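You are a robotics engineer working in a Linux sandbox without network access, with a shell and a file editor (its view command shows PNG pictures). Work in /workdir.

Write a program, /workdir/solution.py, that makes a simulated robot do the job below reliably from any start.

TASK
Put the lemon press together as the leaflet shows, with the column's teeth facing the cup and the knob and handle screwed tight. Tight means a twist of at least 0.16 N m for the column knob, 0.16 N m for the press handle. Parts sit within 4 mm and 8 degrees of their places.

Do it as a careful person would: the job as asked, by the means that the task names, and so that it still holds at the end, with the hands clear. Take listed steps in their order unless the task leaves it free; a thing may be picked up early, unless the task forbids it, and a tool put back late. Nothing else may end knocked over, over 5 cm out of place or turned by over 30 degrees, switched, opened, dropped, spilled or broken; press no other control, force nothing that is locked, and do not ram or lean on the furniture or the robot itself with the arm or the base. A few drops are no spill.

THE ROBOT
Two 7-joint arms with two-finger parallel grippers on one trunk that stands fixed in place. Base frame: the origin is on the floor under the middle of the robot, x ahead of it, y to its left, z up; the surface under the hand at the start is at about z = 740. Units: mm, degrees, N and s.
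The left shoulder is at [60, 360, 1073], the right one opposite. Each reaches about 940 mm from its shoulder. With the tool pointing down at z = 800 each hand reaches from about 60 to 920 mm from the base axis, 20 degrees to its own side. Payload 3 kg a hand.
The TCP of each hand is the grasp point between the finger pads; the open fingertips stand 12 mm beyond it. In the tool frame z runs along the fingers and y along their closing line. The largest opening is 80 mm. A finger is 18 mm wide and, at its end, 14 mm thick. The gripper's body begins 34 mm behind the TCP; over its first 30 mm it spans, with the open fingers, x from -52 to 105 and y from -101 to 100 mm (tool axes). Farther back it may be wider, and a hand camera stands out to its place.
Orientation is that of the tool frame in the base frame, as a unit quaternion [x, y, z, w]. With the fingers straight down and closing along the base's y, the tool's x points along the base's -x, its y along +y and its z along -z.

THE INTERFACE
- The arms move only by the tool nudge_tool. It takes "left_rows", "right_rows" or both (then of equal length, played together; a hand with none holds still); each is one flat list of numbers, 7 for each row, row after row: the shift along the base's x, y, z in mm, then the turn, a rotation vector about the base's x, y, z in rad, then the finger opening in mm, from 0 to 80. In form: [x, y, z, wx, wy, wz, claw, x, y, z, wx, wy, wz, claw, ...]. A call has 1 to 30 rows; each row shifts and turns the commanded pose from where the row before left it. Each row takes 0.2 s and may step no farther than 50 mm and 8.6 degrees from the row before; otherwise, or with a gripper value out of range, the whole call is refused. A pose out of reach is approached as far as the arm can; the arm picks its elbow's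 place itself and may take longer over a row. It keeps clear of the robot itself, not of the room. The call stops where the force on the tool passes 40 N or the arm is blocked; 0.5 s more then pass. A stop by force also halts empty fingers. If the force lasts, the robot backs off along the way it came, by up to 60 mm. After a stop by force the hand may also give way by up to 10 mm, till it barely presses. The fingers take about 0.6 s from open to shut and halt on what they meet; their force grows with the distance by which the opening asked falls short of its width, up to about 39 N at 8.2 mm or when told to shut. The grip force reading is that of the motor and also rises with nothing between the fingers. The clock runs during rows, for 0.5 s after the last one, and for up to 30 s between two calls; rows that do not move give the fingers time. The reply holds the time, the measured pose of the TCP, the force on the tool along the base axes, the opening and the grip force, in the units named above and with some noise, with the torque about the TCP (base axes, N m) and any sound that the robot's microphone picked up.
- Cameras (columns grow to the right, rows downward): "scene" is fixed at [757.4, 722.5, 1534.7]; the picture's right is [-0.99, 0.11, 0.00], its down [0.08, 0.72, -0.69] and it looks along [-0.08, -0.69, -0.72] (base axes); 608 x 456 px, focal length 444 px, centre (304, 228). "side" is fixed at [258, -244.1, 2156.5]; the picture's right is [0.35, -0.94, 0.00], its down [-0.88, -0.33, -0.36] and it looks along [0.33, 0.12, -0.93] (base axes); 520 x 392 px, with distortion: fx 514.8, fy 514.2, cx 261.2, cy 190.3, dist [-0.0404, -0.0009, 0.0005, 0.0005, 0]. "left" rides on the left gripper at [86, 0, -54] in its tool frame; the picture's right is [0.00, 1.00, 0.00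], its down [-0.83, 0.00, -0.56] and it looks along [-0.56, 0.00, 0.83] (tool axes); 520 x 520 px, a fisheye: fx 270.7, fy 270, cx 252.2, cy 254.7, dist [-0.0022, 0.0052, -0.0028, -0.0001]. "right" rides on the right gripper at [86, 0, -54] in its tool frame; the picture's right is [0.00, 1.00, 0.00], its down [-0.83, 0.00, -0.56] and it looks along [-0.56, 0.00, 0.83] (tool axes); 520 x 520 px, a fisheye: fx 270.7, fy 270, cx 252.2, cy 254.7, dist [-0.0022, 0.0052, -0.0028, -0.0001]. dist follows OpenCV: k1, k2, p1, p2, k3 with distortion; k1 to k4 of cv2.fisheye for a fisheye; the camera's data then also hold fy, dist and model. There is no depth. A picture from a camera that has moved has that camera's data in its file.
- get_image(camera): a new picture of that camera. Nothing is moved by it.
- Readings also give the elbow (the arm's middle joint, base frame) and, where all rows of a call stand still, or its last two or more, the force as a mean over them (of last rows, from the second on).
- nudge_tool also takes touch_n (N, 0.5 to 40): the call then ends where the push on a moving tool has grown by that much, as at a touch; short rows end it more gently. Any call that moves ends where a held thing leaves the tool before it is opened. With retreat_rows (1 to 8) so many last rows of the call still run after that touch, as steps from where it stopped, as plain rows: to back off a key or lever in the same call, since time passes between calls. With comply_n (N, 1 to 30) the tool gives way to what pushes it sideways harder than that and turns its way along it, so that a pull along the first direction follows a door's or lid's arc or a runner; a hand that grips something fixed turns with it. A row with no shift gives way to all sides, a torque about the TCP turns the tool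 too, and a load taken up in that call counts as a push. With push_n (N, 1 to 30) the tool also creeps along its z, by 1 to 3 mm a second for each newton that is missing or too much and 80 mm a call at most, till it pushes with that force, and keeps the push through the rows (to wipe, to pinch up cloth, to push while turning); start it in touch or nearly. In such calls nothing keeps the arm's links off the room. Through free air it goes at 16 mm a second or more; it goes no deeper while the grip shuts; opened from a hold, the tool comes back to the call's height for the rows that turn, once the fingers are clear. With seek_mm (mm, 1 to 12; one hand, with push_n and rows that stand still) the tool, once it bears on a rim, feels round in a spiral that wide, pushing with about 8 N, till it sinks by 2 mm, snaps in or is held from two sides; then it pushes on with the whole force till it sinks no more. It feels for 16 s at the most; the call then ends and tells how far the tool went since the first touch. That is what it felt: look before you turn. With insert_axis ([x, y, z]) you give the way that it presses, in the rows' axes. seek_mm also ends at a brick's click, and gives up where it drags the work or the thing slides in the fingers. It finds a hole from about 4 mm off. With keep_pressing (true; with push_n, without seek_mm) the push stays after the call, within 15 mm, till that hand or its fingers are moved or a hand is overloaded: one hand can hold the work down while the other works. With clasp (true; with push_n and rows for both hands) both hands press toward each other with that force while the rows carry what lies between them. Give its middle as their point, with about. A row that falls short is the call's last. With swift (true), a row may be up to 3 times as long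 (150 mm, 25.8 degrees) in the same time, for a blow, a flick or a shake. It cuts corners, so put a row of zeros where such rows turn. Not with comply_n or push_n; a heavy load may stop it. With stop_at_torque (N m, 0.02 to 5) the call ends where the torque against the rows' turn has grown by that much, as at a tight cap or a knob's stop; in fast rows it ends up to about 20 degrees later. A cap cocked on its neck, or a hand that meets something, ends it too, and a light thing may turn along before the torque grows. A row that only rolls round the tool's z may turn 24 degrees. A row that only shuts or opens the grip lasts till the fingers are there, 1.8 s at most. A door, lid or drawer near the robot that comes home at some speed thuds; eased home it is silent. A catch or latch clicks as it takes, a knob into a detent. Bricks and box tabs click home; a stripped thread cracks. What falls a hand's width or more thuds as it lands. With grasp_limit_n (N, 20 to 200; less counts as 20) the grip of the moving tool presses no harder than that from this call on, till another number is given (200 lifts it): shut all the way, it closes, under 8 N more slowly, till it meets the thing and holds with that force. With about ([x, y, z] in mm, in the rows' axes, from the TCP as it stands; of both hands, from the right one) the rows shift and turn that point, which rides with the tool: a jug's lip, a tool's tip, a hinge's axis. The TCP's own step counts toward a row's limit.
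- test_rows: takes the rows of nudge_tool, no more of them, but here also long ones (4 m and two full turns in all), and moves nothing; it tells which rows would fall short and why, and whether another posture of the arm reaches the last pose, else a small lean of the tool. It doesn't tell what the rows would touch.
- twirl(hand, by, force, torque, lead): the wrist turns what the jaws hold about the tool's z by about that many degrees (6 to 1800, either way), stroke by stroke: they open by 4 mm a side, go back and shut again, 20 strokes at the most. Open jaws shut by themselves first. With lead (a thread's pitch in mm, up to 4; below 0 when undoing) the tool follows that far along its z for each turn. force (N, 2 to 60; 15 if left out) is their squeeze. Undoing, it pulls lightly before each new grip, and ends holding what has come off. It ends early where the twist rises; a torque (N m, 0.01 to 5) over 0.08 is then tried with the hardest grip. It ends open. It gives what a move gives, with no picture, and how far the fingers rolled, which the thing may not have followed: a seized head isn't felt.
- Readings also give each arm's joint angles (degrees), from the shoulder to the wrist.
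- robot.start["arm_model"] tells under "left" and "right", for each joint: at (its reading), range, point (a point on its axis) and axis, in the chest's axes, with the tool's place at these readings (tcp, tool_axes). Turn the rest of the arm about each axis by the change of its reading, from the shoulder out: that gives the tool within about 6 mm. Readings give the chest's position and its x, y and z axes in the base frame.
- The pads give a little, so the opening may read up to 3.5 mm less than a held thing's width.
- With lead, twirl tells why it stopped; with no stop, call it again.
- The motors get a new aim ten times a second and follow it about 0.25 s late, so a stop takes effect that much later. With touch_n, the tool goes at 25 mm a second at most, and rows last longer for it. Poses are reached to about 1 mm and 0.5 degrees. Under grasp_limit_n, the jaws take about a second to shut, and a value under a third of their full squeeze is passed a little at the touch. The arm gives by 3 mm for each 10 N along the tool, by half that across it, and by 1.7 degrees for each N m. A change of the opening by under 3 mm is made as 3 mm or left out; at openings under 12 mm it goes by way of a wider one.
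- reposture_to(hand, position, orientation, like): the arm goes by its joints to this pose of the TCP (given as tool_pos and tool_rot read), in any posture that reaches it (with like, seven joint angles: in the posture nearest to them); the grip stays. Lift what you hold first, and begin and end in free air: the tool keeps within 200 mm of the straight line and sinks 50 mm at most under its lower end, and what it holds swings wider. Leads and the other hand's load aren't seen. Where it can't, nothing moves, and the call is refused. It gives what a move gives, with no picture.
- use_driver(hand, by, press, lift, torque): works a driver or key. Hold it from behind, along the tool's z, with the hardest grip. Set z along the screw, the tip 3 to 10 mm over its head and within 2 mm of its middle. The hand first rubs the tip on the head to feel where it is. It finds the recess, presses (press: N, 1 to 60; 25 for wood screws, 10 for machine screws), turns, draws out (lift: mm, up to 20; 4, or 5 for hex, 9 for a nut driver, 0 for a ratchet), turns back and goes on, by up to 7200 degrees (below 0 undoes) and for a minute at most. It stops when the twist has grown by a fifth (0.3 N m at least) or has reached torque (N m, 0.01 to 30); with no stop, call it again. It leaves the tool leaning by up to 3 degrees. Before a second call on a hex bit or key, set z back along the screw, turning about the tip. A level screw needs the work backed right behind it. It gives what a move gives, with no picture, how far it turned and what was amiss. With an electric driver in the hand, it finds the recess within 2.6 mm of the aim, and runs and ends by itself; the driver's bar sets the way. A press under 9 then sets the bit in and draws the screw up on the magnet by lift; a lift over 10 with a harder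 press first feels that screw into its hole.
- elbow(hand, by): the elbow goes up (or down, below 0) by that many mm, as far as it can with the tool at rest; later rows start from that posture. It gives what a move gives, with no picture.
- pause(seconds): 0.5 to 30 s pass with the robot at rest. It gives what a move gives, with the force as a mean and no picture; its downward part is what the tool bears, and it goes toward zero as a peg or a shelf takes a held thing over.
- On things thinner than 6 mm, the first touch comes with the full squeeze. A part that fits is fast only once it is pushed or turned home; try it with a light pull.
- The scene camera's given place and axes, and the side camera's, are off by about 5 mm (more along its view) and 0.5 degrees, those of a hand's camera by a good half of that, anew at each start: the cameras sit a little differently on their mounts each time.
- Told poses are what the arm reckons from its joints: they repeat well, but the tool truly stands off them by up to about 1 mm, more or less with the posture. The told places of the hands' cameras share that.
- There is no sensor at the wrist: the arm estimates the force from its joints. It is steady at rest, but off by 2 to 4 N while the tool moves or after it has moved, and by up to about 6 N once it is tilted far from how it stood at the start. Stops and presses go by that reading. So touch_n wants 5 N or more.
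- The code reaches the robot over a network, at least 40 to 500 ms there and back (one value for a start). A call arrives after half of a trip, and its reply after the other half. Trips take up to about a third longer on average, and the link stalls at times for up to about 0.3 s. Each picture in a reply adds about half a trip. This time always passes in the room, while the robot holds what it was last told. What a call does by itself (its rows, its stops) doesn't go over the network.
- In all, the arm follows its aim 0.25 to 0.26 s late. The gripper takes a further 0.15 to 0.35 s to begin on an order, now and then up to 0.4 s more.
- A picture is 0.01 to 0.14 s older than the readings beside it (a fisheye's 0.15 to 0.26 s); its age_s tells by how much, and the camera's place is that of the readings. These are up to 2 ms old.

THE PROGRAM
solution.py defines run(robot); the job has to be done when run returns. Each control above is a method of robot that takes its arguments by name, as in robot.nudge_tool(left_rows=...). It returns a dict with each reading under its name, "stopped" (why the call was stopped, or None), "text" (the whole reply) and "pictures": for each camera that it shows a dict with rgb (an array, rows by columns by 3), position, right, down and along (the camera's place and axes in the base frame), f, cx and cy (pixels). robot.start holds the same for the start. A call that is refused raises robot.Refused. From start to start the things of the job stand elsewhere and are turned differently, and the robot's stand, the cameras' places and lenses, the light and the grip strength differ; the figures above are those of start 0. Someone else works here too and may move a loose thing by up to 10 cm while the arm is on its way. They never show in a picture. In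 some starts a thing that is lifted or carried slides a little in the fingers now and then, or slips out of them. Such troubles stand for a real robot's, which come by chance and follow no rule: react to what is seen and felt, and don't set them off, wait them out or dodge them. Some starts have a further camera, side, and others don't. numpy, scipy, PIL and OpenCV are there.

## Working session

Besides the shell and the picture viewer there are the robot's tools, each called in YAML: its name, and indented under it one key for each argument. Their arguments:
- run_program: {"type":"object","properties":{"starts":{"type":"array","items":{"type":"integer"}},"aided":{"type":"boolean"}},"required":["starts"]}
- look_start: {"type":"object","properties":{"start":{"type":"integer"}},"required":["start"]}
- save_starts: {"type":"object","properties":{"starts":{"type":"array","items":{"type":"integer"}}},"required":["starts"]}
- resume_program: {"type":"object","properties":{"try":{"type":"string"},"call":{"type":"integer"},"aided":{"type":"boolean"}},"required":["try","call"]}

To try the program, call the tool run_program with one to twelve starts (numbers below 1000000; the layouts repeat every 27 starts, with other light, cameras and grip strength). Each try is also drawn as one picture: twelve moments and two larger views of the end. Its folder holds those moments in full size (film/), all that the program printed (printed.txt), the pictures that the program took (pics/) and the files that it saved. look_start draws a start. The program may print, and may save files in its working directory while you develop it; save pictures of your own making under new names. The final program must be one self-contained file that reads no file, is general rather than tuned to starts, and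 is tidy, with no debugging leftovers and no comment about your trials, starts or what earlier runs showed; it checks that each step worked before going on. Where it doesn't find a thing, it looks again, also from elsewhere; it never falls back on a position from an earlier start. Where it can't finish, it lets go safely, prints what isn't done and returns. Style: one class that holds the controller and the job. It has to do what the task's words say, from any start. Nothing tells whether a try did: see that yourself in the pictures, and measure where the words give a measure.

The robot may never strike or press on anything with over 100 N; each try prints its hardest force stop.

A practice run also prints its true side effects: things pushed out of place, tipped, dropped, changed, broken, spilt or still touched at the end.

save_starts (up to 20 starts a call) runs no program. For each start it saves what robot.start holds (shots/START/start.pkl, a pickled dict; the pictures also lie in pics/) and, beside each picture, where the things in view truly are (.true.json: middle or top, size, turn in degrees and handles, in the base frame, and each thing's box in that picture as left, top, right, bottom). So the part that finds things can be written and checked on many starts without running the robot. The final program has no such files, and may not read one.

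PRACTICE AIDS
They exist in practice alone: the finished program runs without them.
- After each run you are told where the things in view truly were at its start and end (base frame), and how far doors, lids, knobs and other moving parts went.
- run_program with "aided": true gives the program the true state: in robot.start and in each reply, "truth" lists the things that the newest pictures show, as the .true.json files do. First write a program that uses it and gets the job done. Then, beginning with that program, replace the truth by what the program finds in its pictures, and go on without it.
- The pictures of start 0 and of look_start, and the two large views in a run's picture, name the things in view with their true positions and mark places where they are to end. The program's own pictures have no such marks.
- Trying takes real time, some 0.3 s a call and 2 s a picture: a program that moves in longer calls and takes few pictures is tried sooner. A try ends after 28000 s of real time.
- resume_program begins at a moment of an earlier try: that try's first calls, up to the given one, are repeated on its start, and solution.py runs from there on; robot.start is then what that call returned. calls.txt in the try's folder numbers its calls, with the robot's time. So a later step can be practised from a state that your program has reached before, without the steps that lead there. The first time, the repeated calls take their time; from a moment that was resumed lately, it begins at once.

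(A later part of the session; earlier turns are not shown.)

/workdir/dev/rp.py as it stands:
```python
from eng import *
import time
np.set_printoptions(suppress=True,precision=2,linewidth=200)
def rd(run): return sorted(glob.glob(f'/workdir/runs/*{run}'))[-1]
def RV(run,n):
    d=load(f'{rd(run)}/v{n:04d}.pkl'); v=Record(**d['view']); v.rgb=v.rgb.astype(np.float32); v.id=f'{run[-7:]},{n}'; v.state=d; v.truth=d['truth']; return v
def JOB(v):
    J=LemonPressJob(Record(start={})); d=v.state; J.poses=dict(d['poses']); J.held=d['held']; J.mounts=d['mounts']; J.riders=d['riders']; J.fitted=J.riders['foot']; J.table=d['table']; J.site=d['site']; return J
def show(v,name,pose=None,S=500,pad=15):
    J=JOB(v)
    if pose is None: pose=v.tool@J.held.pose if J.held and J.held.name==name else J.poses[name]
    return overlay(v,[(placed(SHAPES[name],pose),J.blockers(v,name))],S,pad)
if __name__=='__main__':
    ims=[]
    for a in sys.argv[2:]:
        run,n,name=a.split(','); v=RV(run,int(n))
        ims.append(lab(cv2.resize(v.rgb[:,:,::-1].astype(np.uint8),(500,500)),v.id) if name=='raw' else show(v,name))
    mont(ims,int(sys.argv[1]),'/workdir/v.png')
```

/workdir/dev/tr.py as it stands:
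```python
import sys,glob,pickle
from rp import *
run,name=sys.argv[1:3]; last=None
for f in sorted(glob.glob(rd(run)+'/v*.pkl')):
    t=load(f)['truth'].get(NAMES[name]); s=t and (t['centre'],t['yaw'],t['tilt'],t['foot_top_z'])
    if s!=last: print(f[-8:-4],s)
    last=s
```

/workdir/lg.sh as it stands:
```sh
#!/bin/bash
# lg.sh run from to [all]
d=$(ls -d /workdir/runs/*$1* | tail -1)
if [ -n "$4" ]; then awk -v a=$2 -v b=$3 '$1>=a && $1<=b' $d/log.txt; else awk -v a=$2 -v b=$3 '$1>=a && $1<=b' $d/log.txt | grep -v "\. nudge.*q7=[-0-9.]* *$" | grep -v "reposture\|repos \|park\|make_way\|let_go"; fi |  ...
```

```bash
cd /workdir/dev; python3 tr.py 040_start59 strainer | tail -12; cd ..; ./lg.sh 040_start59 700 822 all | grep -v "fit m\|feasible\|hindr\|stroke" | sed 's/\. nudge//' | cut -c1-130 | awk 'NR<34 || NR>112'
```

```text
0938 ([638.0, 19.0, 981.0], -152.0, 4, [961.0, 1001.0])
0940 ([719.0, -39.0, 887.0], -152.0, 4, [866.0, 908.0])
0943 ([678.0, -10.0, 891.0], -152.0, 3, [871.0, 911.0])
0952 ([679.0, -8.0, 867.0], -150.0, 2, [847.0, 887.0])
0989 ([679.0, -8.0, 867.0], -150.0, 2, [847.0, 886.0])
1187 ([680.0, -9.0, 867.0], -151.0, 2, [847.0, 887.0])
1335 ([680.0, -9.0, 868.0], -152.0, 1, [849.0, 887.0])
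1359 ([680.0, -7.0, 867.0], -150.0, 2, [848.0, 886.0])
1392 ([680.0, -8.0, 867.0], -151.0, 2, [847.0, 886.0])
1456 ([678.0, -10.0, 867.0], -148.0, 2, [847.0, 887.0])
1713 ([679.0, -10.0, 867.0], -149.0, 2, [847.0, 887.0])
1864 ([678.0, -10.0, 868.0], -149.0, 1, [849.0, 887.0])
 700 1445.6 locate_held [v695 v697 v700] = None inhand [-1. 0.8 99.5] world(605.1,20.4,961.5 y-50.6 t1.5) ERR(-0.4,0.6,0.3 y68) tr
 700 1445.6 locate head [v695 v697 v700] [1.50 0.80 0.70 1.20] = 0.78 (608.8,-19.8,898.7 y99.7 t2.3) ERR(0.3,-0.3,0.5 y-0) truetil
 701 1447.8  l (607.1,21.8,1051.4 y-4.9 t2.8) g25.1/28 F[-1.0, -0.1, -2.3] T[0.15, -0.11, -0.09] q7=26.6 
 702 1448.9  l (608.1,22.3,1052.0 y-4.9 t3.4) g25.1/28 F[-1.4, -0.7, -2.6] T[0.24, -0.21, 0.01] q7=26.2 
 703 1450.9  l (607.2,22.6,1038.6 y-5.5 t3.2) g25.1/28 F[-1.8, -0.7, -1.9] T[0.23, -0.19, -0.07] q7=25.7 {'touch_n': 7} STOP row 6
 704 1452.6 . pause l (607.2,22.7,1038.6 y-5.5 t3.2) g25.1/28 F[-2.0, -0.7, -1.9] T[0.24, -0.16, -0.08] q7=25.7 {'seconds': 1} 
 704 1452.6 < lower = (603.5,21.1,933.4 y-50.3 t2.3) 
 704 1452.6 > screw_down <handle left cost 0.1 goal(604.1,19.9,939.5 y-50.2 t1.8) hold(0.0,0.0,100.0 y45.0 t0.0)>
 705 1453.7  l (607.2,22.7,1038.6 y-5.5 t3.2) g25.1/28 F[-1.8, -0.3, 0.5] T[0.24, -0.15, -0.06] q7=25.8 
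 706 1455.5  l (607.1,22.7,1038.4 y-35.8 t3.2) g25.1/28 F[-0.8, 0.3, 0.8] T[-0.03, -0.01, -0.09] q7=-3.5 
 707 1457.4  l (607.1,22.8,1038.3 y-65.6 t2.9) g25.1/28 F[-1.2, -0.5, 2.6] T[0.13, -0.02, -0.13] q7=-32.1 
 708 1459.3  l (607.1,22.7,1038.2 y-95.6 t2.5) g25.1/28 F[-1.3, -0.2, 1.2] T[-0.1, -0.09, -0.25] q7=-60.9 
 709 1461.2  l (607.1,22.6,1038.2 y-125.7 t1.9) g25.1/28 F[-1.7, 0.2, -1.3] T[-0.01, -0.16, -0.22] q7=-89.9 
 710 1463.0  l (607.3,21.9,1038.2 y-155.8 t1.5) g25.1/28 F[-0.9, -0.1, -1.1] T[0.27, -0.07, -0.17] q7=-118.7 
 711 1464.9  l (607.2,22.1,1038.1 y174.6 t1.3) g25.1/29 F[-1.0, -0.5, -2.5] T[-0.02, -0.22, -0.19] q7=-147.4 
 712 1466.0  l (607.1,22.2,1038.0 y176.3 t1.3) g25.1/28 F[-1.2, -0.5, 1.3] T[0.22, -0.08, -0.25] q7=-145.8 
 713 1467.8  l (607.1,22.2,1038.0 y176.4 t1.3) g25.3/9 F[-0.4, -1.3, -2.5] T[0.21, -0.12, -0.23] q7=-145.8 
 714 1469.4  l (607.0,22.1,1038.1 y176.4 t1.3) g26.5/0 F[-0.4, -1.2, -2.5] T[0.21, -0.1, -0.24] q7=-145.8 
 715 1470.6  l (607.1,22.1,1038.1 y176.4 t1.3) g37.4/0 F[-0.4, -1.3, -2.5] T[0.2, -0.11, -0.22] q7=-145.8 
 716 1477.3  l (607.0,22.1,1035.7 y23.0 t2.1) g37.4/0 F[-0.9, -0.1, -0.9] T[-0.03, -0.01, -0.21] q7=54.9 
 717 1478.8  l (606.8,22.4,1036.1 y43.3 t2.5) g37.4/0 F[-1.2, 0.0, -1.9] T[-0.06, -0.45, -0.25] q7=74.2 
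 718 1479.9  l (607.5,23.0,1038.0 y43.4 t2.0) g37.4/0 F[-1.4, 0.0, -1.6] T[0.1, -0.4, -0.37] q7=74.3 
 719 1481.0  l (606.8,22.6,1039.0 y43.3 t2.5) g37.4/0 F[-1.3, -0.2, -2.4] T[0.04, -0.32, -0.04] q7=74.1 
 720 1482.2  l (606.8,22.6,1039.0 y43.4 t2.6) g25.2/28 F[-1.1, 0.0, -2.5] T[0.05, -0.3, -0.03] q7=74.1 
 721 1483.3  l (606.8,22.7,1038.9 y43.4 t2.6) g25.2/28 F[-1.3, 0.2, -0.1] T[0.06, -0.28, -0.04] q7=74.1 
 722 1485.2  l (607.0,23.0,1038.7 y13.3 t2.6) g25.2/28 F[-1.2, 1.3, 1.2] T[0.02, 0.03, 0.03] q7=44.8 
 723 1487.0  l (607.0,23.2,1038.8 y-16.8 t2.4) g25.2/28 F[-0.8, -0.3, 0.3] T[-0.02, 0.09, -0.27] q7=15.6 
 724 1488.9  l (607.1,23.0,1038.7 y-46.6 t2.3) g25.2/28 F[0.8, -0.3, -0.1] T[0.24, -0.29, -0.15] q7=-13.2 
 725 1490.8  l (607.2,22.5,1038.7 y-76.6 t2.1) g25.2/28 F[-0.9, 0.8, 1.4] T[0.09, -0.53, -0.26] q7=-42.3 
 726 1492.7  l (607.4,22.6,1038.6 y-106.7 t1.9) g25.2/28 F[-1.9, -0.9, 1.3] T[0.16, -0.6, -0.32] q7=-71.5 
 727 1494.6  l (607.1,22.6,1038.4 y-136.9 t1.9) g25.2/28 F[0.2, -1.4, 2.3] T[0.1, -0.44, -0.15] q7=-100.7 
 728 1496.4  l (607.1,22.1,1038.4 y-167.0 t1.9) g25.2/28 F[-1.3, 0.2, 1.2] T[-0.06, -0.31, -0.23] q7=-129.7 
 729 1498.3  l (606.5,22.0,1038.3 y163.2 t1.9) g25.2/28 F[-0.1, 0.0, 2.1] T[-0.12, -0.07, -0.05] q7=-158.4 
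 809 1650.3  l (606.8,22.7,1034.1 y43.2 t2.6) g25.2/29 F[-1.6, 0.7, 0.2] T[-0.08, -0.45, -0.24] q7=74.7 
 810 1652.2  l (607.1,23.2,1034.0 y13.0 t2.5) g25.2/28 F[-1.5, -0.3, 0.7] T[-0.05, 0.02, -0.16] q7=45.4 
 811 1654.1  l (607.1,22.8,1033.9 y-16.8 t2.1) g25.2/28 F[-3.1, 0.1, 1.3] T[0.12, -0.26, 0.16] q7=16.7 
 812 1656.0  l (606.4,21.8,1033.7 y-46.1 t2.0) g25.2/28 F[-2.4, -1.1, 1.2] T[0.14, 0.08, 0.39] q7=-11.5 
 813 1657.0  l (606.6,21.9,1033.4 y-44.9 t2.5) g25.2/28 F[-3.1, 0.7, 2.6] T[0.04, 0.0, 0.03] q7=-10.6 
 813 1657.0 < screw_down = None 
 813 1657.0 > let_go 
 814 1658.8  l (606.3,21.9,1033.5 y-44.7 t2.3) g25.3/9 F[-1.1, 0.2, -2.1] T[0.07, -0.13, 0.06] q7=-10.4 
 815 1660.4  l (606.3,21.9,1033.5 y-44.7 t2.3) g25.9/0 F[-0.6, 0.0, -2.4] T[0.02, -0.11, 0.01] q7=-10.3 
 816 1661.7  l (606.2,21.9,1033.5 y-44.7 t2.3) g33.9/0 F[-0.7, 0.0, -2.3] T[0.03, -0.12, 0.0] q7=-10.3 
 817 1663.6  l (606.8,22.9,1077.2 y-44.7 t2.3) g33.9/0 F[-1.6, 0.5, -2.3] T[0.03, -0.34, -0.11] q7=-10.7 
 817 1663.6 < let_go = None 
 818 1664.9  l (571.8,-13.1,1078.4 y-44.7 t2.3) g33.9/0 F[-1.1, -0.1, -2.6] T[-0.03, -0.24, -0.18] q7=-6.3 
 820 1666.9  l (641.5,58.6,1075.5 y-44.7 t2.5) g33.9/0 F[-2.0, 0.1, -2.2] T[-0.04, -0.4, 0.02] q7=-14.9 
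 822 1669.9  l (676.5,88.7,947.0 y-102.3 t0.0) g79.7/0 F[-2.5, 0.2, -2.2] T[0.09, -0.46, -0.12] q7=-71.4 
```

```bash
cd /workdir && ls && ls src dev && wc -l src/* && cat mk.sh mx.sh lg.sh at.sh && cat dev/ed.py
```

```text
__pycache__
at.sh
dev
lg.sh
mk.sh
mx.sh
pics
runs
shots
solution.py
src
start0
tab.txt
tools_tab.py
v.png
v2.png
v3.png
dev:
alib.py
ba.py
cams.pkl
e1.py
e10.py
e2.py
e3.py
e4.py
e5.py
e6.py
e7.py
e8.py
e9.py
ed.py
eng.py
geo.py
hook.py
mont.py
orth.py
prep.py
rp.py
sba.py
shapes_src.txt
src_v1
sv.py
t1.py
t10.py
t11.py
t12.py
t13.py
t14.py
t15.py
t16.py
t17.py
t18.py
t19.py
t2.py
t20.py
t21.py
t22.py
t23.py
t24.py
t25.py
t26.py
t27.py
t28.py
t3.py
t4.py
t5.py
t6.py
t7.py
t8.py
t9.py
tr.py
x1.py
x2.py
x3.py
x4.py
xlib.py
z1.py
z2.py
z3.py
z4.py
z5.py
z6.py
z7.py
z8.py
z9.py

src:
10_geometry.py
20_shapes.py
25_consts.py
30_vision.py
40_search.py
50_plan.py
60_job.py
  145 src/10_geometry.py
   72 src/20_shapes.py
    5 src/25_consts.py
  176 src/30_vision.py
  102 src/40_search.py
  224 src/50_plan.py
  753 src/60_job.py
 1477 total
#!/bin/bash
cd /workdir; cat src/*.py > solution.py
[ "$1" = final ] || cat dev/hook.py >> solution.py
python3 -m py_compile solution.py && wc solution.py
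#!/bin/bash
cd /workdir; cat src/*.py dev/hook.py $1 > solution.py; python3 -m py_compile solution.py
#!/bin/bash
# lg.sh run from to [all]
d=$(ls -d /workdir/runs/*$1* | tail -1)
if [ -n "$4" ]; then awk -v a=$2 -v b=$3 '$1>=a && $1<=b' $d/log.txt; else awk -v a=$2 -v b=$3 '$1>=a && $1<=b' $d/log.txt | grep -v "\. nudge.*q7=[-0-9.]* *$" | grep -v "reposture\|repos \|park\|make_way\|let_go"; fi | sed 's/  */ /g; s/stopped in row/row/; s/the force on the tool changed by as much as was asked.*/TOUCH/; s/\(feasible \[<[^>]*>\).*\(= .*\)/\1 \2/' | sed "s/ E\[[^]]*\] Q\[[^]]*\]//" | cut -c1-${W:-200}
#!/bin/bash
# at.sh run pattern before after [all] [nth]
d=$(ls -d /workdir/runs/*$1* | tail -1)
n=$(grep "$2" $d/log.txt | sed -n "${6:-1}p" | awk '{print $1}')
/workdir/lg.sh $1 $((n-$3)) $((n+$4)) $5 | grep -v "feasible\|> p\|> lower\|hindr\|2 0.30 0.01"
def sub(f,a,b,n=1):
    f=f if '/' in f else __import__('glob').glob(f'/workdir/src/{f}*')[0]
    s=open(f).read(); assert a in s,(f,a); open(f,'w').write(s.replace(a,b) if n==0 else s.replace(a,b,n))
```

```bash
cd /workdir && cat src/10_geometry* src/20_shapes* src/25_consts*
```

```text
"""Assembles the lemon press with two arms, guided by the hand cameras and by touch."""
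import contextlib
import itertools
import math
from collections import Counter
from types import SimpleNamespace as Record

import cv2
import numpy as np
from scipy.spatial import ConvexHull
from scipy.spatial.transform import Rotation

HANDS = ("left", "right")
TABLE = 740.0
DOWN = np.diag([-1.0, 1.0, -1.0, 1.0])


# ---------------------------------------------------------------- poses (4 x 4 matrices, mm)

def frame(position=(0, 0, 0), turn=(0, 0, 0)):
    """The pose with this position and this rotation vector (degrees)."""
    pose = np.eye(4)
    pose[:3, :3] = Rotation.from_rotvec(np.array(turn, float), degrees=True).as_matrix()
    pose[:3, 3] = position
    return pose


def standing(x, y, z, yaw=0.0):
    return frame((x, y, z), (0, 0, yaw))


def shifted(pose, x=0.0, y=0.0, z=0.0):
    return frame((x, y, z)) @ pose


def inverse(pose):
    return np.linalg.inv(pose)


def apply(poses, points):
    return points @ np.swapaxes(poses[..., :3, :3], -1, -2) + poses[..., None, :3, 3]


def turn_of(matrix):
    return Rotation.from_matrix(matrix[:3, :3]).as_rotvec(degrees=True)


def yaw_of(pose):
    return math.degrees(math.atan2(pose[1, 0] - pose[0, 1], pose[0, 0] + pose[1, 1]))


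def tilt_of(pose):
    return math.degrees(math.acos(np.clip(pose[2, 2], -1, 1)))


def lean_of(tools):
    """How many degrees the fingers are from pointing straight down."""
    return np.degrees(np.arccos(np.clip(-tools[..., 2, 2], -1, 1)))


def wrapped(angle, period=360.0):
    return (angle + period / 2) % period - period / 2


def length(vectors):
    return np.linalg.norm(vectors, axis=-1)


def dot(a, b):
    return np.sum(a * b, -1)


def ramp(values, low, high):
    return np.clip((values - low) / (high - low), 0, 1)


def unit(vectors):
    return vectors / (length(vectors)[..., None] + 1e-9)


# ---------------------------------------------------------------- shapes

ORANGE, DARK, STEEL, WOOD, PAPER, BARE = range(6)


def loft(tone, outlines):
    """The closed surface through a loop of outlines: its triangles, and its edges with both normals."""
    a = np.array(outlines, float)
    b, d = np.roll(a, -1, 1), np.roll(a, -1, 0)
    c = np.roll(b, -1, 0)
    normal = unit(np.cross(c - a, d - b))
    faces = np.stack([a, b, c, a, c, d], 2).reshape(-1, 3, 3)
    edges = np.stack([a, b, np.roll(normal, 1, 0), normal, a, d, np.roll(normal, 1, 1), normal], 2).reshape(-1, 4, 3)
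    faces = faces[length(np.cross(faces[:, 1] - faces[:, 0], faces[:, 2] - faces[:, 0])) > 1e-3]
    edges = edges[(length(edges[:, 1] - edges[:, 0]) > 1e-3) & (np.sum(edges[:, 2] * edges[:, 3], 1) < 0.9999)]
    return Record(faces=faces, edges=edges, face_tones=np.full(len(faces), tone), edge_tones=np.full(len(edges), tone))


def turned(tone, profile, at=(0, 0), sides=32):
    """A solid of revolution; the profile lists (radius, height), going up on the outside."""
    angle = np.arange(sides) * 2 * np.pi / sides
    circle = np.c_[np.cos(angle), np.sin(angle)]
    return loft(tone, [np.c_[at + r * circle, np.full(sides, z)] for r, z in profile])


def squared(tone, profile, at=(0, 0), longer=0.0, corners=None):
    """As turned, with outlines that are rectangles: (half width in x, height), longer in y."""
    angle = np.radians(np.arange(4)[:, None] * 90 + (np.linspace(0, 90, 6) if corners else 45))
    signs = np.array([[1, 1], [-1, 1], [-1, -1], [1, -1]])[:, None]
    arcs = np.stack([np.cos(angle), np.sin(angle)], -1)
    outlines = []
    for half, z in profile:
        radii = np.minimum(np.broadcast_to(corners or 0.0, 4), half)[:, None, None]
        points = (signs * ([half, half + longer * (half > 0)] - radii) + radii * arcs).reshape(-1, 2)
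        outlines.append(np.c_[at + points, np.full(len(points), z)])
    return loft(tone, outlines)


def prism(tone, outline, bottom, top):
    """An upright prism on a convex outline that runs anticlockwise."""
    outline = np.array(outline, float)
    middle = outline * 0 + outline.mean(0)
    levels = (middle, bottom), (outline, bottom), (outline, top), (middle, top)
    return loft(tone, [np.c_[points, np.full(len(points), z)] for points, z in levels])


def box(tone, x0, x1, y0, y1, z0, z1):
    return prism(tone, [(x0, y0), (x1, y0), (x1, y1), (x0, y1)], z0, z1)


def placed(shape, pose):
    faces, edges = apply(pose, shape.faces), shape.edges @ pose[:3, :3].T
    edges[:, :2] += pose[:3, 3]
    return Record(**{**vars(shape), "faces": faces if np.linalg.det(pose) > 0 else faces[:, ::-1], "edges": edges})


def joined(*shapes):
    return Record(**{key: np.concatenate([vars(shape)[key] for shape in shapes]) for key in vars(shapes[0])})


def wire(*paths):
    """A shape that is nothing but lines through these points."""
    ends = np.concatenate([np.stack([path[:-1], path[1:]], 1) for path in paths])
    edges = np.concatenate([ends, np.broadcast_to([[1, 0, 0], [-1, 0, 0]], ends.shape)], 1)
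    return Record(faces=np.zeros((0, 3, 3)), edges=edges, face_tones=np.zeros(0, int), edge_tones=np.full(len(edges), PAPER))


def cloud(shape, pitch):
    """Points all over a shape, about a pitch apart, and their tones."""
    a, b, c = shape.faces.transpose(1, 0, 2)
    areas = length(np.cross(b - a, c - a))
    random = np.random.default_rng(0)
    index = random.choice(len(areas), int(3 * areas.sum() / pitch ** 2), p=areas / areas.sum())
    points = np.einsum("ni,nij->nj", random.dirichlet([1, 1, 1], len(index)), shape.faces[index])
    _, kept = np.unique(np.floor(points / pitch), axis=0, return_index=True)
    return points[kept], shape.face_tones[index][kept]


def both_fingers(finger, gap):
    one = placed(finger, frame((0, gap / 2, 0)))
    return joined(one, placed(one, np.diag([1.0, -1.0, 1.0, 1.0])))


def sleeve(half, bottom, top):
    return squared(ORANGE, [(half, bottom), (half, top - 1), (half - 1, top), (10.6, top), (9.4, top - 1), (9.4, bottom)],
                   corners=1.2)


def rod(tone, radius, bottom, top, at=(0, 0), sides=24):
    return turned(tone, [(0, bottom), (radius, bottom), (radius, top), (0, top)], at, sides)


# Each part of the press stands on z = 0, turned as it is in the finished press: the cup to -y, the handle to +x.
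SHAPES = dict(
    foot=joined(
        squared(ORANGE, [(0, 0), (59.5, 0), (59.5, 10), (57.5, 12), (0, 12)], (0, -45), 25, (18.8, 18.8, 42.6, 42.6)),
        sleeve(19.8, 12, 72),
        turned(ORANGE, [(32.8, 12), (32.8, 15.5), (28.4, 15.5), (28.4, 12)], (0, -70))),
    cup=turned(STEEL, [(0, 0), (26.8, 0), (27.6, 52), (27.4, 52), (26.4, 2), (0, 2)]),
    column=joined(box(STEEL, -8.8, 8.8, -8.8, 8.8, 0, 190), box(DARK, -13.8, 13.8, -13.8, 13.8, 76.5, 83),
                  rod(STEEL, 3.7, 189, 202, sides=16)),
    arm=joined(sleeve(17.8, 0, 26), box(ORANGE, -11.8, 11.8, -28, -16, 0, 11.2),
               turned(ORANGE, [(46, 0), (46, 11.7), (35.9, 11.7), (35.9, 0)], (0, -70))),
    funnel=joined(
        turned(STEEL, [(0, 0), (13.8, 0), (13.8, 3.3), (35, 23), (35, 35.2), (41, 35.2), (41, 48.8), (40.4, 48.8),
                       (40.4, 38), (33.4, 38), (33.4, 23), (10, 4), (0, 4)]),
        box(DARK, 40, 63.7, -6.8, 6.8, 38.4, 48)),
    strainer=turned(STEEL, [(0, 0), (37.2, 0), (37.2, 2), (19.4, 2), (19.9, 12), (17.3, 21), (10, 29), (0, 36)]),
    spring=turned(DARK, [(17.6, 1.5), (17.6, 33.7), (14.8, 33.7), (14.8, 1.5)]),
    head=joined(
        sleeve(18.6, 0, 33.8),
        squared(ORANGE, [(0, 23.8), (8.8, 23.8), (8.8, 34.3), (7.3, 35.8), (0, 35.8)], (0, -49.7), 23, 2),
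        turned(STEEL, [(0, 0), (34.3, 0), (32.7, 9), (27.5, 18), (18.4, 25), (0, 28)], (0, -70)),
        placed(rod(ORANGE, 15, 17, 52.1), frame((0, 0, 16.8), (0, 90, 0))),
        rod(STEEL, 10, 28, 35, (41, 0), 16), rod(STEEL, 3.6, 34, 47, (41, 0), 16)),
    knob=turned(DARK, [(0, 0), (14.9, 0), (14.9, 15.8), (10.5, 20), (0, 20)]),
    handle=joined(
        turned(STEEL, [(0, 0), (9.5, 0), (9.5, 13.9), (4.9, 20.6), (4.9, 65), (0, 65)], sides=24),
        turned(DARK, [(0, 62.6), (9.1, 62.6), (12.8, 66.8), (12.8, 111.2), (9.6, 115), (0, 115)])),
    block=box(WOOD, -75, 75, -40, 40, 0, 36),
    leaflet=placed(prism(PAPER, [(-94.4, 0), (96, 0), (80.7, 264.6)], -215, 215), frame(turn=[120 / math.sqrt(3)] * 3)))
LIDDED = dict(cup=rod(STEEL, 27.6, 0, 52), spring=rod(DARK, 17.6, 0, 34))
CLOUDS = {name: cloud(shape, 3)[0] for name, shape in SHAPES.items()}
IN_BLOCK = dict(column=standing(-35, 0, 6, 90), handle=standing(40, 0, 36))

# The hand, in the tool frame.
FINGER = joined(box(DARK, -9, 9, 0, 14.5, -10, 12), box(PAPER, -10.5, 10.5, 8, 21, -20, -8),
                box(PAPER, -10.5, 10.5, 14, 27, -36, -18))
PALM = box(PAPER, -21, 21, -102, 102, -60, -34)
HAND = joined(PALM, box(PAPER, -32, 32, -104, 104, -115, -60), box(PAPER, -53, -20, -16, 16, -90, -34),
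              box(DARK, 70, 106, -15, 15, -82, -40), box(DARK, 25, 80, -15, 15, -100, -55),
              box(PAPER, -45, 45, -88, 88, -200, -110))
FINGER_LINES = wire(
    [(8.68, 1.5, 8.95), (8.68, 14.4, 8.95), (8.68, 14.4, -5.5)], [(8.68, 9.39, 8.95), (8.68, 9.39, -6)],
    [(7, 7.99, -6.58), (-8.09, 7.99, -6.58), (-8.09, 1, -6.58)], [(9.75, 8.84, -9), (9.75, 17.15, -22)],
    [(9.75, 15.78, -8), (9.75, 25.52, -23), (9.75, 25.5, -33)], [(-9.75, 9.04, -8), (-9.75, 13.78, -17)])
CAMERA_MOUNT = np.array([[0, -0.827, -0.5622, 86.5], [1, 0, 0, 0], [0, -0.5622, 0.827, -54.6], [0, 0, 0, 1]])
IMAGE_CIRCLE = 290
CREASE = math.cos(math.radians(50))
CLEAR_EDGE = 0.18
ORANGENESS = 0.25
TOOTH_PITCH = 6.0
```

```bash
cd /workdir && cat src/30_vision* src/40_search*
```

```text
# ---------------------------------------------------------------- fitting a shape to pictures

def to_pixels(view, points):
    """Where points of the base frame appear in a fisheye view."""
    local = (points - view.eye[:3, 3]) @ view.eye[:3, :3]
    off_axis = np.hypot(local[..., 0], local[..., 1]) + 1e-9
    angle = np.arctan2(off_axis, local[..., 2])
    scale = angle * np.polyval([*view.dist[::-1], 1], angle ** 2) / off_axis
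    return local[..., :2] * scale[..., None] * view.focal + view.centre


def in_picture(view, pixels, margin=4):
    inside = np.all((pixels > margin) & (pixels < np.array(view.rgb.shape[1::-1]) - 1 - margin), -1)
    return inside & (length(pixels - view.centre) < IMAGE_CIRCLE - margin)


def sample(image, pixels):
    pixels = pixels.astype(np.float32)
    return cv2.remap(image, pixels[..., 0], pixels[..., 1], cv2.INTER_LINEAR, borderMode=cv2.BORDER_REPLICATE)


def hidden(eye, points, faces):
    """Which points lie behind any of the triangles."""
    rays = (points - eye).astype(np.float32)
    a, b, c = (faces - eye).astype(np.float32).transpose(1, 0, 2)
    volume = np.sum(a * np.cross(c, b), 1)
    a, b, c, volume = (array[volume > 0] for array in (a, b, c, volume))
    u, v, w = (rays @ np.cross(p, q).T for p, q in ((b, a), (c, b), (a, c)))
    return np.any((u >= 0) & (v >= 0) & (w >= 0) & (u + v + w > volume), 1)


def visible_edges(shape, view, blockers):
    """Evenly spread points on the outline and the creases of a placed shape, with their normals in the picture."""
    eye = view.eye[:3, 3]
    start, end, first, second = shape.edges.transpose(1, 0, 2)
    facing = [np.sum(normal * (eye - start), 1) > 0 for normal in (first, second)]
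    outline = facing[0] != facing[1]
    chosen = np.flatnonzero(outline | (facing[0] & (np.sum(first * second, 1) < CREASE)))
    run = np.r_[0, np.cumsum(length(to_pixels(view, end[chosen]) - to_pixels(view, start[chosen])))]
    spacing = max(3.0, run[-1] / 500)
    marks = np.arange(spacing / 2, run[-1], spacing)
    slot = np.searchsorted(run, marks) - 1
    index, share = chosen[slot], (marks - run[slot]) / np.diff(run)[slot]
    points = start[index] + share[:, None] * (end - start)[index]
    outward = unit(first + second)[index]
    pixels = to_pixels(view, points)
    seen = in_picture(view, pixels)
    seen[seen] = ~hidden(eye, (points + 0.4 * outward)[seen], np.concatenate([shape.faces, *blockers]))
    along = unit(to_pixels(view, points + 0.1 * unit(end - start)[index]) - pixels)
    normals = np.c_[-along[:, 1], along[:, 0]]
    normals *= np.where(np.sum(normals * (to_pixels(view, points + 0.1 * outward) - pixels), 1) < 0, -1, 1)[:, None]
    tones = np.where(outline[index], shape.edge_tones[index], -1)
    return Record(points=points[seen], pixels=pixels[seen], normals=normals[seen], tones=tones[seen],
                  index=index[seen], share=share[seen], whole=len(points))


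def orangeness(colour):
    return (colour[..., 0] - colour[..., 1]) / (colour[..., 0] + 20)


def edge_strength(view, edges, reach):
    """How much the picture looks like the wanted edge, in half pixels across each edge point."""
    steps = np.arange(-2 * reach - 2, 2 * reach + 3) / 2
    across = edges.pixels[:, None] + steps[:, None] * edges.normals[:, None]
    along = (edges.normals @ [[0, 1], [-1, 0]])[:, None]
    colour = sum(sample(view.rgb, across + side * along) for side in (-1.2, 0, 1.2)) / 3
    rise = (colour[:, 4:] - colour[:, :-4]) + (colour[:, 3:-1] - colour[:, 1:-3])
    strength = length(rise) / (colour.mean((1, 2))[:, None] + 25)
    dark, orange = edges.tones == DARK, edges.tones == ORANGE
    strength[dark] *= np.where(rise[dark].sum(-1) > 0, 1, 0.3)
    strength[orange] *= np.where(orangeness(colour[orange, :-4]) > ORANGENESS, 1, 0.3)
    return strength


def saturated(strength):
    return strength ** 2 / (strength ** 2 + CLEAR_EDGE ** 2)


def nearest_edge(strength):
    """For each row, the offset (pixels) of the best peak near the middle, and how clear it is."""
    before, peak, after = strength[:, :-2], strength[:, 1:-1], strength[:, 2:]
    offsets = (np.arange(peak.shape[1]) - peak.shape[1] // 2) / 2
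    merit = ((peak >= before) & (peak > after)) * np.sqrt(peak) * np.exp(-(offsets / 2.5) ** 2)
    best = np.arange(len(peak)), merit.argmax(1)
    finer = (before - after)[best] / np.minimum((before - 2 * peak + after)[best], -1e-6) / 4
    found = merit[best] > 0
    return (offsets[best[1]] + finer) * found, saturated(peak[best]) * found


def edge_slopes(view, edges, axes):
    """Pixels that each edge point moves across itself for a mm or a degree along or about the axes."""
    arms = edges.points - axes[:3, 3]
    motions = [np.broadcast_to(axis, arms.shape) for axis in axes[:3, :3].T]
    motions += [np.radians(np.cross(axis, arms)) for axis in axes[:3, :3].T]
    moved = to_pixels(view, edges.points + 0.05 * np.array(motions))
    return np.sum((moved - edges.pixels) * edges.normals, -1).T / 0.05


def search_step(slopes, strength, reach):
    """The step, in spreads of the prior, that lays most edge points on edges; tried on a lattice."""
    _, sizes, directions = np.linalg.svd(slopes / math.sqrt(len(slopes)), full_matrices=False)
    spans = np.minimum(2.5 * sizes, reach)
    pitch = 0.8
    while np.prod(2 * (spans // pitch) + 1) > 6000:
        pitch *= 1.1
    ticks = [np.arange(-(span // pitch), span // pitch + 1) * pitch / (size + 1e-9) for span, size in zip(spans, sizes)]
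    steps = np.array(list(itertools.product(*ticks))) @ directions
    merit = np.sqrt(saturated(strength)).astype(np.float32)
    merit = cv2.GaussianBlur(merit, (0, 1), pitch) - cv2.GaussianBlur(merit, (0, 1), 8 + 2 * pitch)
    merit[:, [0, -1]] = 0
    some = np.arange(0, len(slopes), 1 + len(slopes) // 500)
    slots = np.clip(np.rint(2 * (steps @ slopes[some].T + reach)), 0, 4 * reach).astype(np.int32)
    return steps[np.argmax(merit[some, slots].mean(1) - 0.004 * np.sum(steps ** 2, 1))]


def fit(sights, axes, spread, reach):
    """Finds the motion that lays a shape's edges on those of the pictures.

    Each sight is a view, the shape as it is expected, and the triangles that may hide it. The spread tells
    how far the shape may be off: mm along the axes and degrees about them. Edges are sought within reach pixels.
    """
    spread, state = np.array(spread, float), np.zeros(6)
    result = Record(motion=np.eye(4), match=0.0, seen=0.0)
    for span in [reach] * (reach > 4) + [max(4, reach // 2)] * (reach > 12) + [4] * 4:
        slopes, strength, whole = [], [], 0
        for view, shape, blockers in sights:
            edges = visible_edges(placed(shape, result.motion), view, blockers)
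            whole += edges.whole
            if len(edges.points):
                slopes.append(edge_slopes(view, edges, axes) * spread)
                strength.append(edge_strength(view, edges, span))
        if sum(map(len, slopes)) < 15:
            return Record(motion=np.eye(4), match=0.0, seen=0.0)
        slopes, strength = np.concatenate(slopes), np.concatenate(strength)
        if span > 4:
            state = state + search_step(slopes, strength, span)
        else:
            offsets, clearness = nearest_edge(strength)
            step = np.zeros(6)
            for scale in (1.5, 1.0, 0.7, 0.6):
                agree = clearness / (1 + ((offsets - slopes @ step) / scale) ** 2) ** 2
                weighted = slopes.T * agree / 1.2 ** 2
                step = np.linalg.solve(weighted @ slopes + np.eye(6), weighted @ offsets - state)
            state = state + step
            result.match = np.mean(np.sqrt(clearness) * np.exp(-(offsets - slopes @ step) ** 2 / 1.5))
            result.seen = len(slopes) / whole
        result.motion = axes @ frame(*(state * spread).reshape(2, 3)) @ inverse(axes)
    return result


def light_on(view, points, blockers):
    """The logarithm of the brightness at these points; NaN where the view does not show them."""
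    pixels = to_pixels(view, points)
    seen = in_picture(view, pixels) & ~hidden(view.eye[:3, 3], points, np.concatenate(blockers))
    return np.where(seen, np.log(sample(view.rgb, pixels[None])[0].mean(-1) + 20), np.nan)


def teeth(view, column, blockers):
    """How clearly the column's side to -y shows teeth: over 1 if it does, NaN if the view cannot tell."""
    heights = np.arange(108, 168, 0.5)
    points = apply(column, np.c_[0 * heights, 0 * heights - 9.5, heights])
    ends = to_pixels(view, points[[0, -1]])
    if dot(unit(view.eye[:3, 3] - points[0]), -column[:3, 1]) < 0.35 or length(ends[1] - ends[0]) < 44:
        return np.nan
    light, window = light_on(view, points, blockers), np.hanning(len(points))
    ripple = (light - light @ window / window.sum()) * window
    return abs(np.mean(ripple * np.exp(2j * np.pi * heights / TOOTH_PITCH))) / 0.01


def mouth(view, cup, blockers):
    """The same for the cup's top: its mouth shows streaks of light, whereas its bottom is plain."""
    points = apply(cup, np.array([(x, y, 52.5) for x in range(-14, 15, 4) for y in range(-14, 15, 4)]))
    if dot(unit(view.eye[:3, 3] - points[0]), cup[:3, 2]) < 0.15:
        return np.nan
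    return light_on(view, points, blockers).std() / 0.05

# ---------------------------------------------------------------- searching the table by colour

CELL, LAYER, LAYERS = 4.0, 8.0, 26
GRID = np.stack(np.meshgrid(np.arange(500, 1120, CELL), np.arange(-660, 700, CELL), indexing="ij"), -1)
ANYWHERE = np.ones(GRID.shape[:2], bool)


def grid_at(height):
    return np.dstack([GRID, np.full(GRID.shape[:2], TABLE + height)])


def cells_of(points):
    cells = np.clip(np.rint((points[..., :2] - GRID[0, 0]) / CELL).astype(int), 0, np.array(GRID.shape[:2]) - 1)
    return cells[..., 0], cells[..., 1]


def tone_map(view):
    """How much each pixel looks like each tone, judged against the table's own colour; last, whether it counts."""
    own = np.zeros(view.rgb.shape[:2], np.uint8)
    outline = to_pixels(view, apply(view.tool, cloud(joined(PALM, both_fingers(FINGER, view.gap)), 3)[0]))
    columns, rows = outline[in_picture(view, outline, 0)].astype(int).T
    own[rows, columns] = 1
    free = 1.0 - cv2.dilate(own, np.ones((13, 13)))
    logs = np.log(cv2.blur(view.rgb, (2, 2)) + 4)
    table = to_pixels(view, grid_at(0)[15:95, 50:-50])
    counts = in_picture(view, table) & (sample(free, table) > 0.5)
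    red, green, blue = (logs - np.median(sample(logs, table)[counts], 0)).transpose(2, 0, 1)
    light = (red + green + blue) / 3
    orange, grey = ramp(red - green, 0.12, 0.3), ramp(blue - red, 0.15, 0.4)
    bare = (1 - orange) * (1 - grey) * ramp(light, -0.75, -0.45)
    tones = [orange, grey * ramp(light, 0.0, -0.35), grey * ramp(light, -0.7, -0.1), bare * ramp(light, 0.05, 0.3),
             grey * ramp(light, -0.1, 0.3), bare, np.ones_like(bare)]
    return (np.dstack(tones) * free[..., None]).astype(np.float32)


def tone_volume(views, ground=ANYWHERE, count=LAYERS):
    """For each tone, layer and cell, how well the views that see it against this ground agree on that tone."""
    maps = [tone_map(view) for view in views]
    layers = []
    for height in np.arange(count) * LAYER:
        seen = []
        for view, tones in zip(views, maps):
            pixels, eye = to_pixels(view, grid_at(height)), view.eye[:2, 3]
            behind = eye + (GRID - eye) / (1 - height / (view.eye[2, 3] - TABLE))
            weight = ramp(length(GRID - eye), 750, 250) * in_picture(view, pixels) * ground[cells_of(behind)]
            seen.append((sample(tones, pixels) * weight[..., None]).astype(np.float32))
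        total = sum(seen)
        agreed = total[..., :-1] / (total[..., -1:] + 0.1 + 0.5 * (ground is not ANYWHERE))
        agreed[..., BARE] = np.sqrt(agreed[..., BARE])
        layers.append(agreed)
    return np.ascontiguousarray(np.transpose(layers, (3, 0, 1, 2)))


def table_top(views):
    """The cells of the grid that lie on the table."""
    bare = tone_volume(views, count=1)[BARE, 0] > 0.85
    bare = cv2.erode(bare.astype(np.uint8), np.ones((3, 3)))
    outlines = cv2.findContours(bare, cv2.RETR_EXTERNAL, cv2.CHAIN_APPROX_SIMPLE)[0]
    corners = cv2.boxPoints(cv2.minAreaRect(max(outlines, key=cv2.contourArea)))
    return cv2.fillConvexPoly(bare * 0, np.rint(corners).astype(np.int32), 1) > 0


def top_view(shape):
    """What a shape shows from above: for each tone some points, with bare table round about."""
    points, tones = cloud(shape, 2)
    order = np.argsort(-points[:, 2])
    cells, first = np.unique(np.rint(points[order, :2] / 3).astype(int), axis=0, return_index=True)
    points, tones = points[order[first]], tones[order[first]]
    corner = cells.min(0) - 6
    covered = np.zeros(np.ptp(cells, axis=0) + 13, np.uint8)
    covered[tuple((cells - corner).T)] = 1
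    distance = cv2.distanceTransform(1 - covered, cv2.DIST_L2, 3)
    rim = (np.argwhere((distance > 1.5) & (distance < 3.5)) + corner) * 3.0
    groups = {tone: points[(tones == tone) & (points[:, 2] < (LAYERS - 1) * LAYER)] for tone in set(tones)}
    groups[BARE] = np.c_[rim, np.zeros(len(rim))]
    random = np.random.default_rng(0)
    return {tone: random.permutation(group)[:90] for tone, group in groups.items() if len(group) > 8}


def likely_places(volume, shape, yaws, free, count):
    """The poses on the free part of the table at which the colours suit the shape best."""
    groups = top_view(shape)
    margin = int(max(length(group[:, :2]).max() for group in groups.values()) / CELL) + 2
    padded = {tone: np.pad(volume[tone] * (free | (tone == BARE)), [(0, 0)] + [(margin, margin)] * 2) for tone in groups}
    rows, columns = free.shape
    scores = np.ones((len(yaws), rows, columns), np.float32)
    for score, yaw in zip(scores, yaws):
        for tone, group in groups.items():
            cells = np.rint(apply(standing(0, 0, 0, yaw), group) / [CELL, CELL, LAYER]).astype(int) + [margin, margin, 0]
            score *= sum(padded[tone][k, i:i + rows, j:j + columns] for i, j, k in cells) / len(cells)
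    places = []
    for _ in range(count):
        turn, i, j = np.unravel_index(scores.argmax(), scores.shape)
        places.append(standing(*GRID[i, j], TABLE, yaws[turn]))
        scores[abs(wrapped(yaws - yaws[turn])) < 45, max(i - 5, 0):i + 6, max(j - 5, 0):j + 6] = 0
    return places


def nearest(views, pose):
    """The four views that see a place on the table best."""
    return sorted(views, key=lambda view: length(view.eye[:3, 3] + 150 * view.eye[:3, 2] - pose[:3, 3]))[:4]
```

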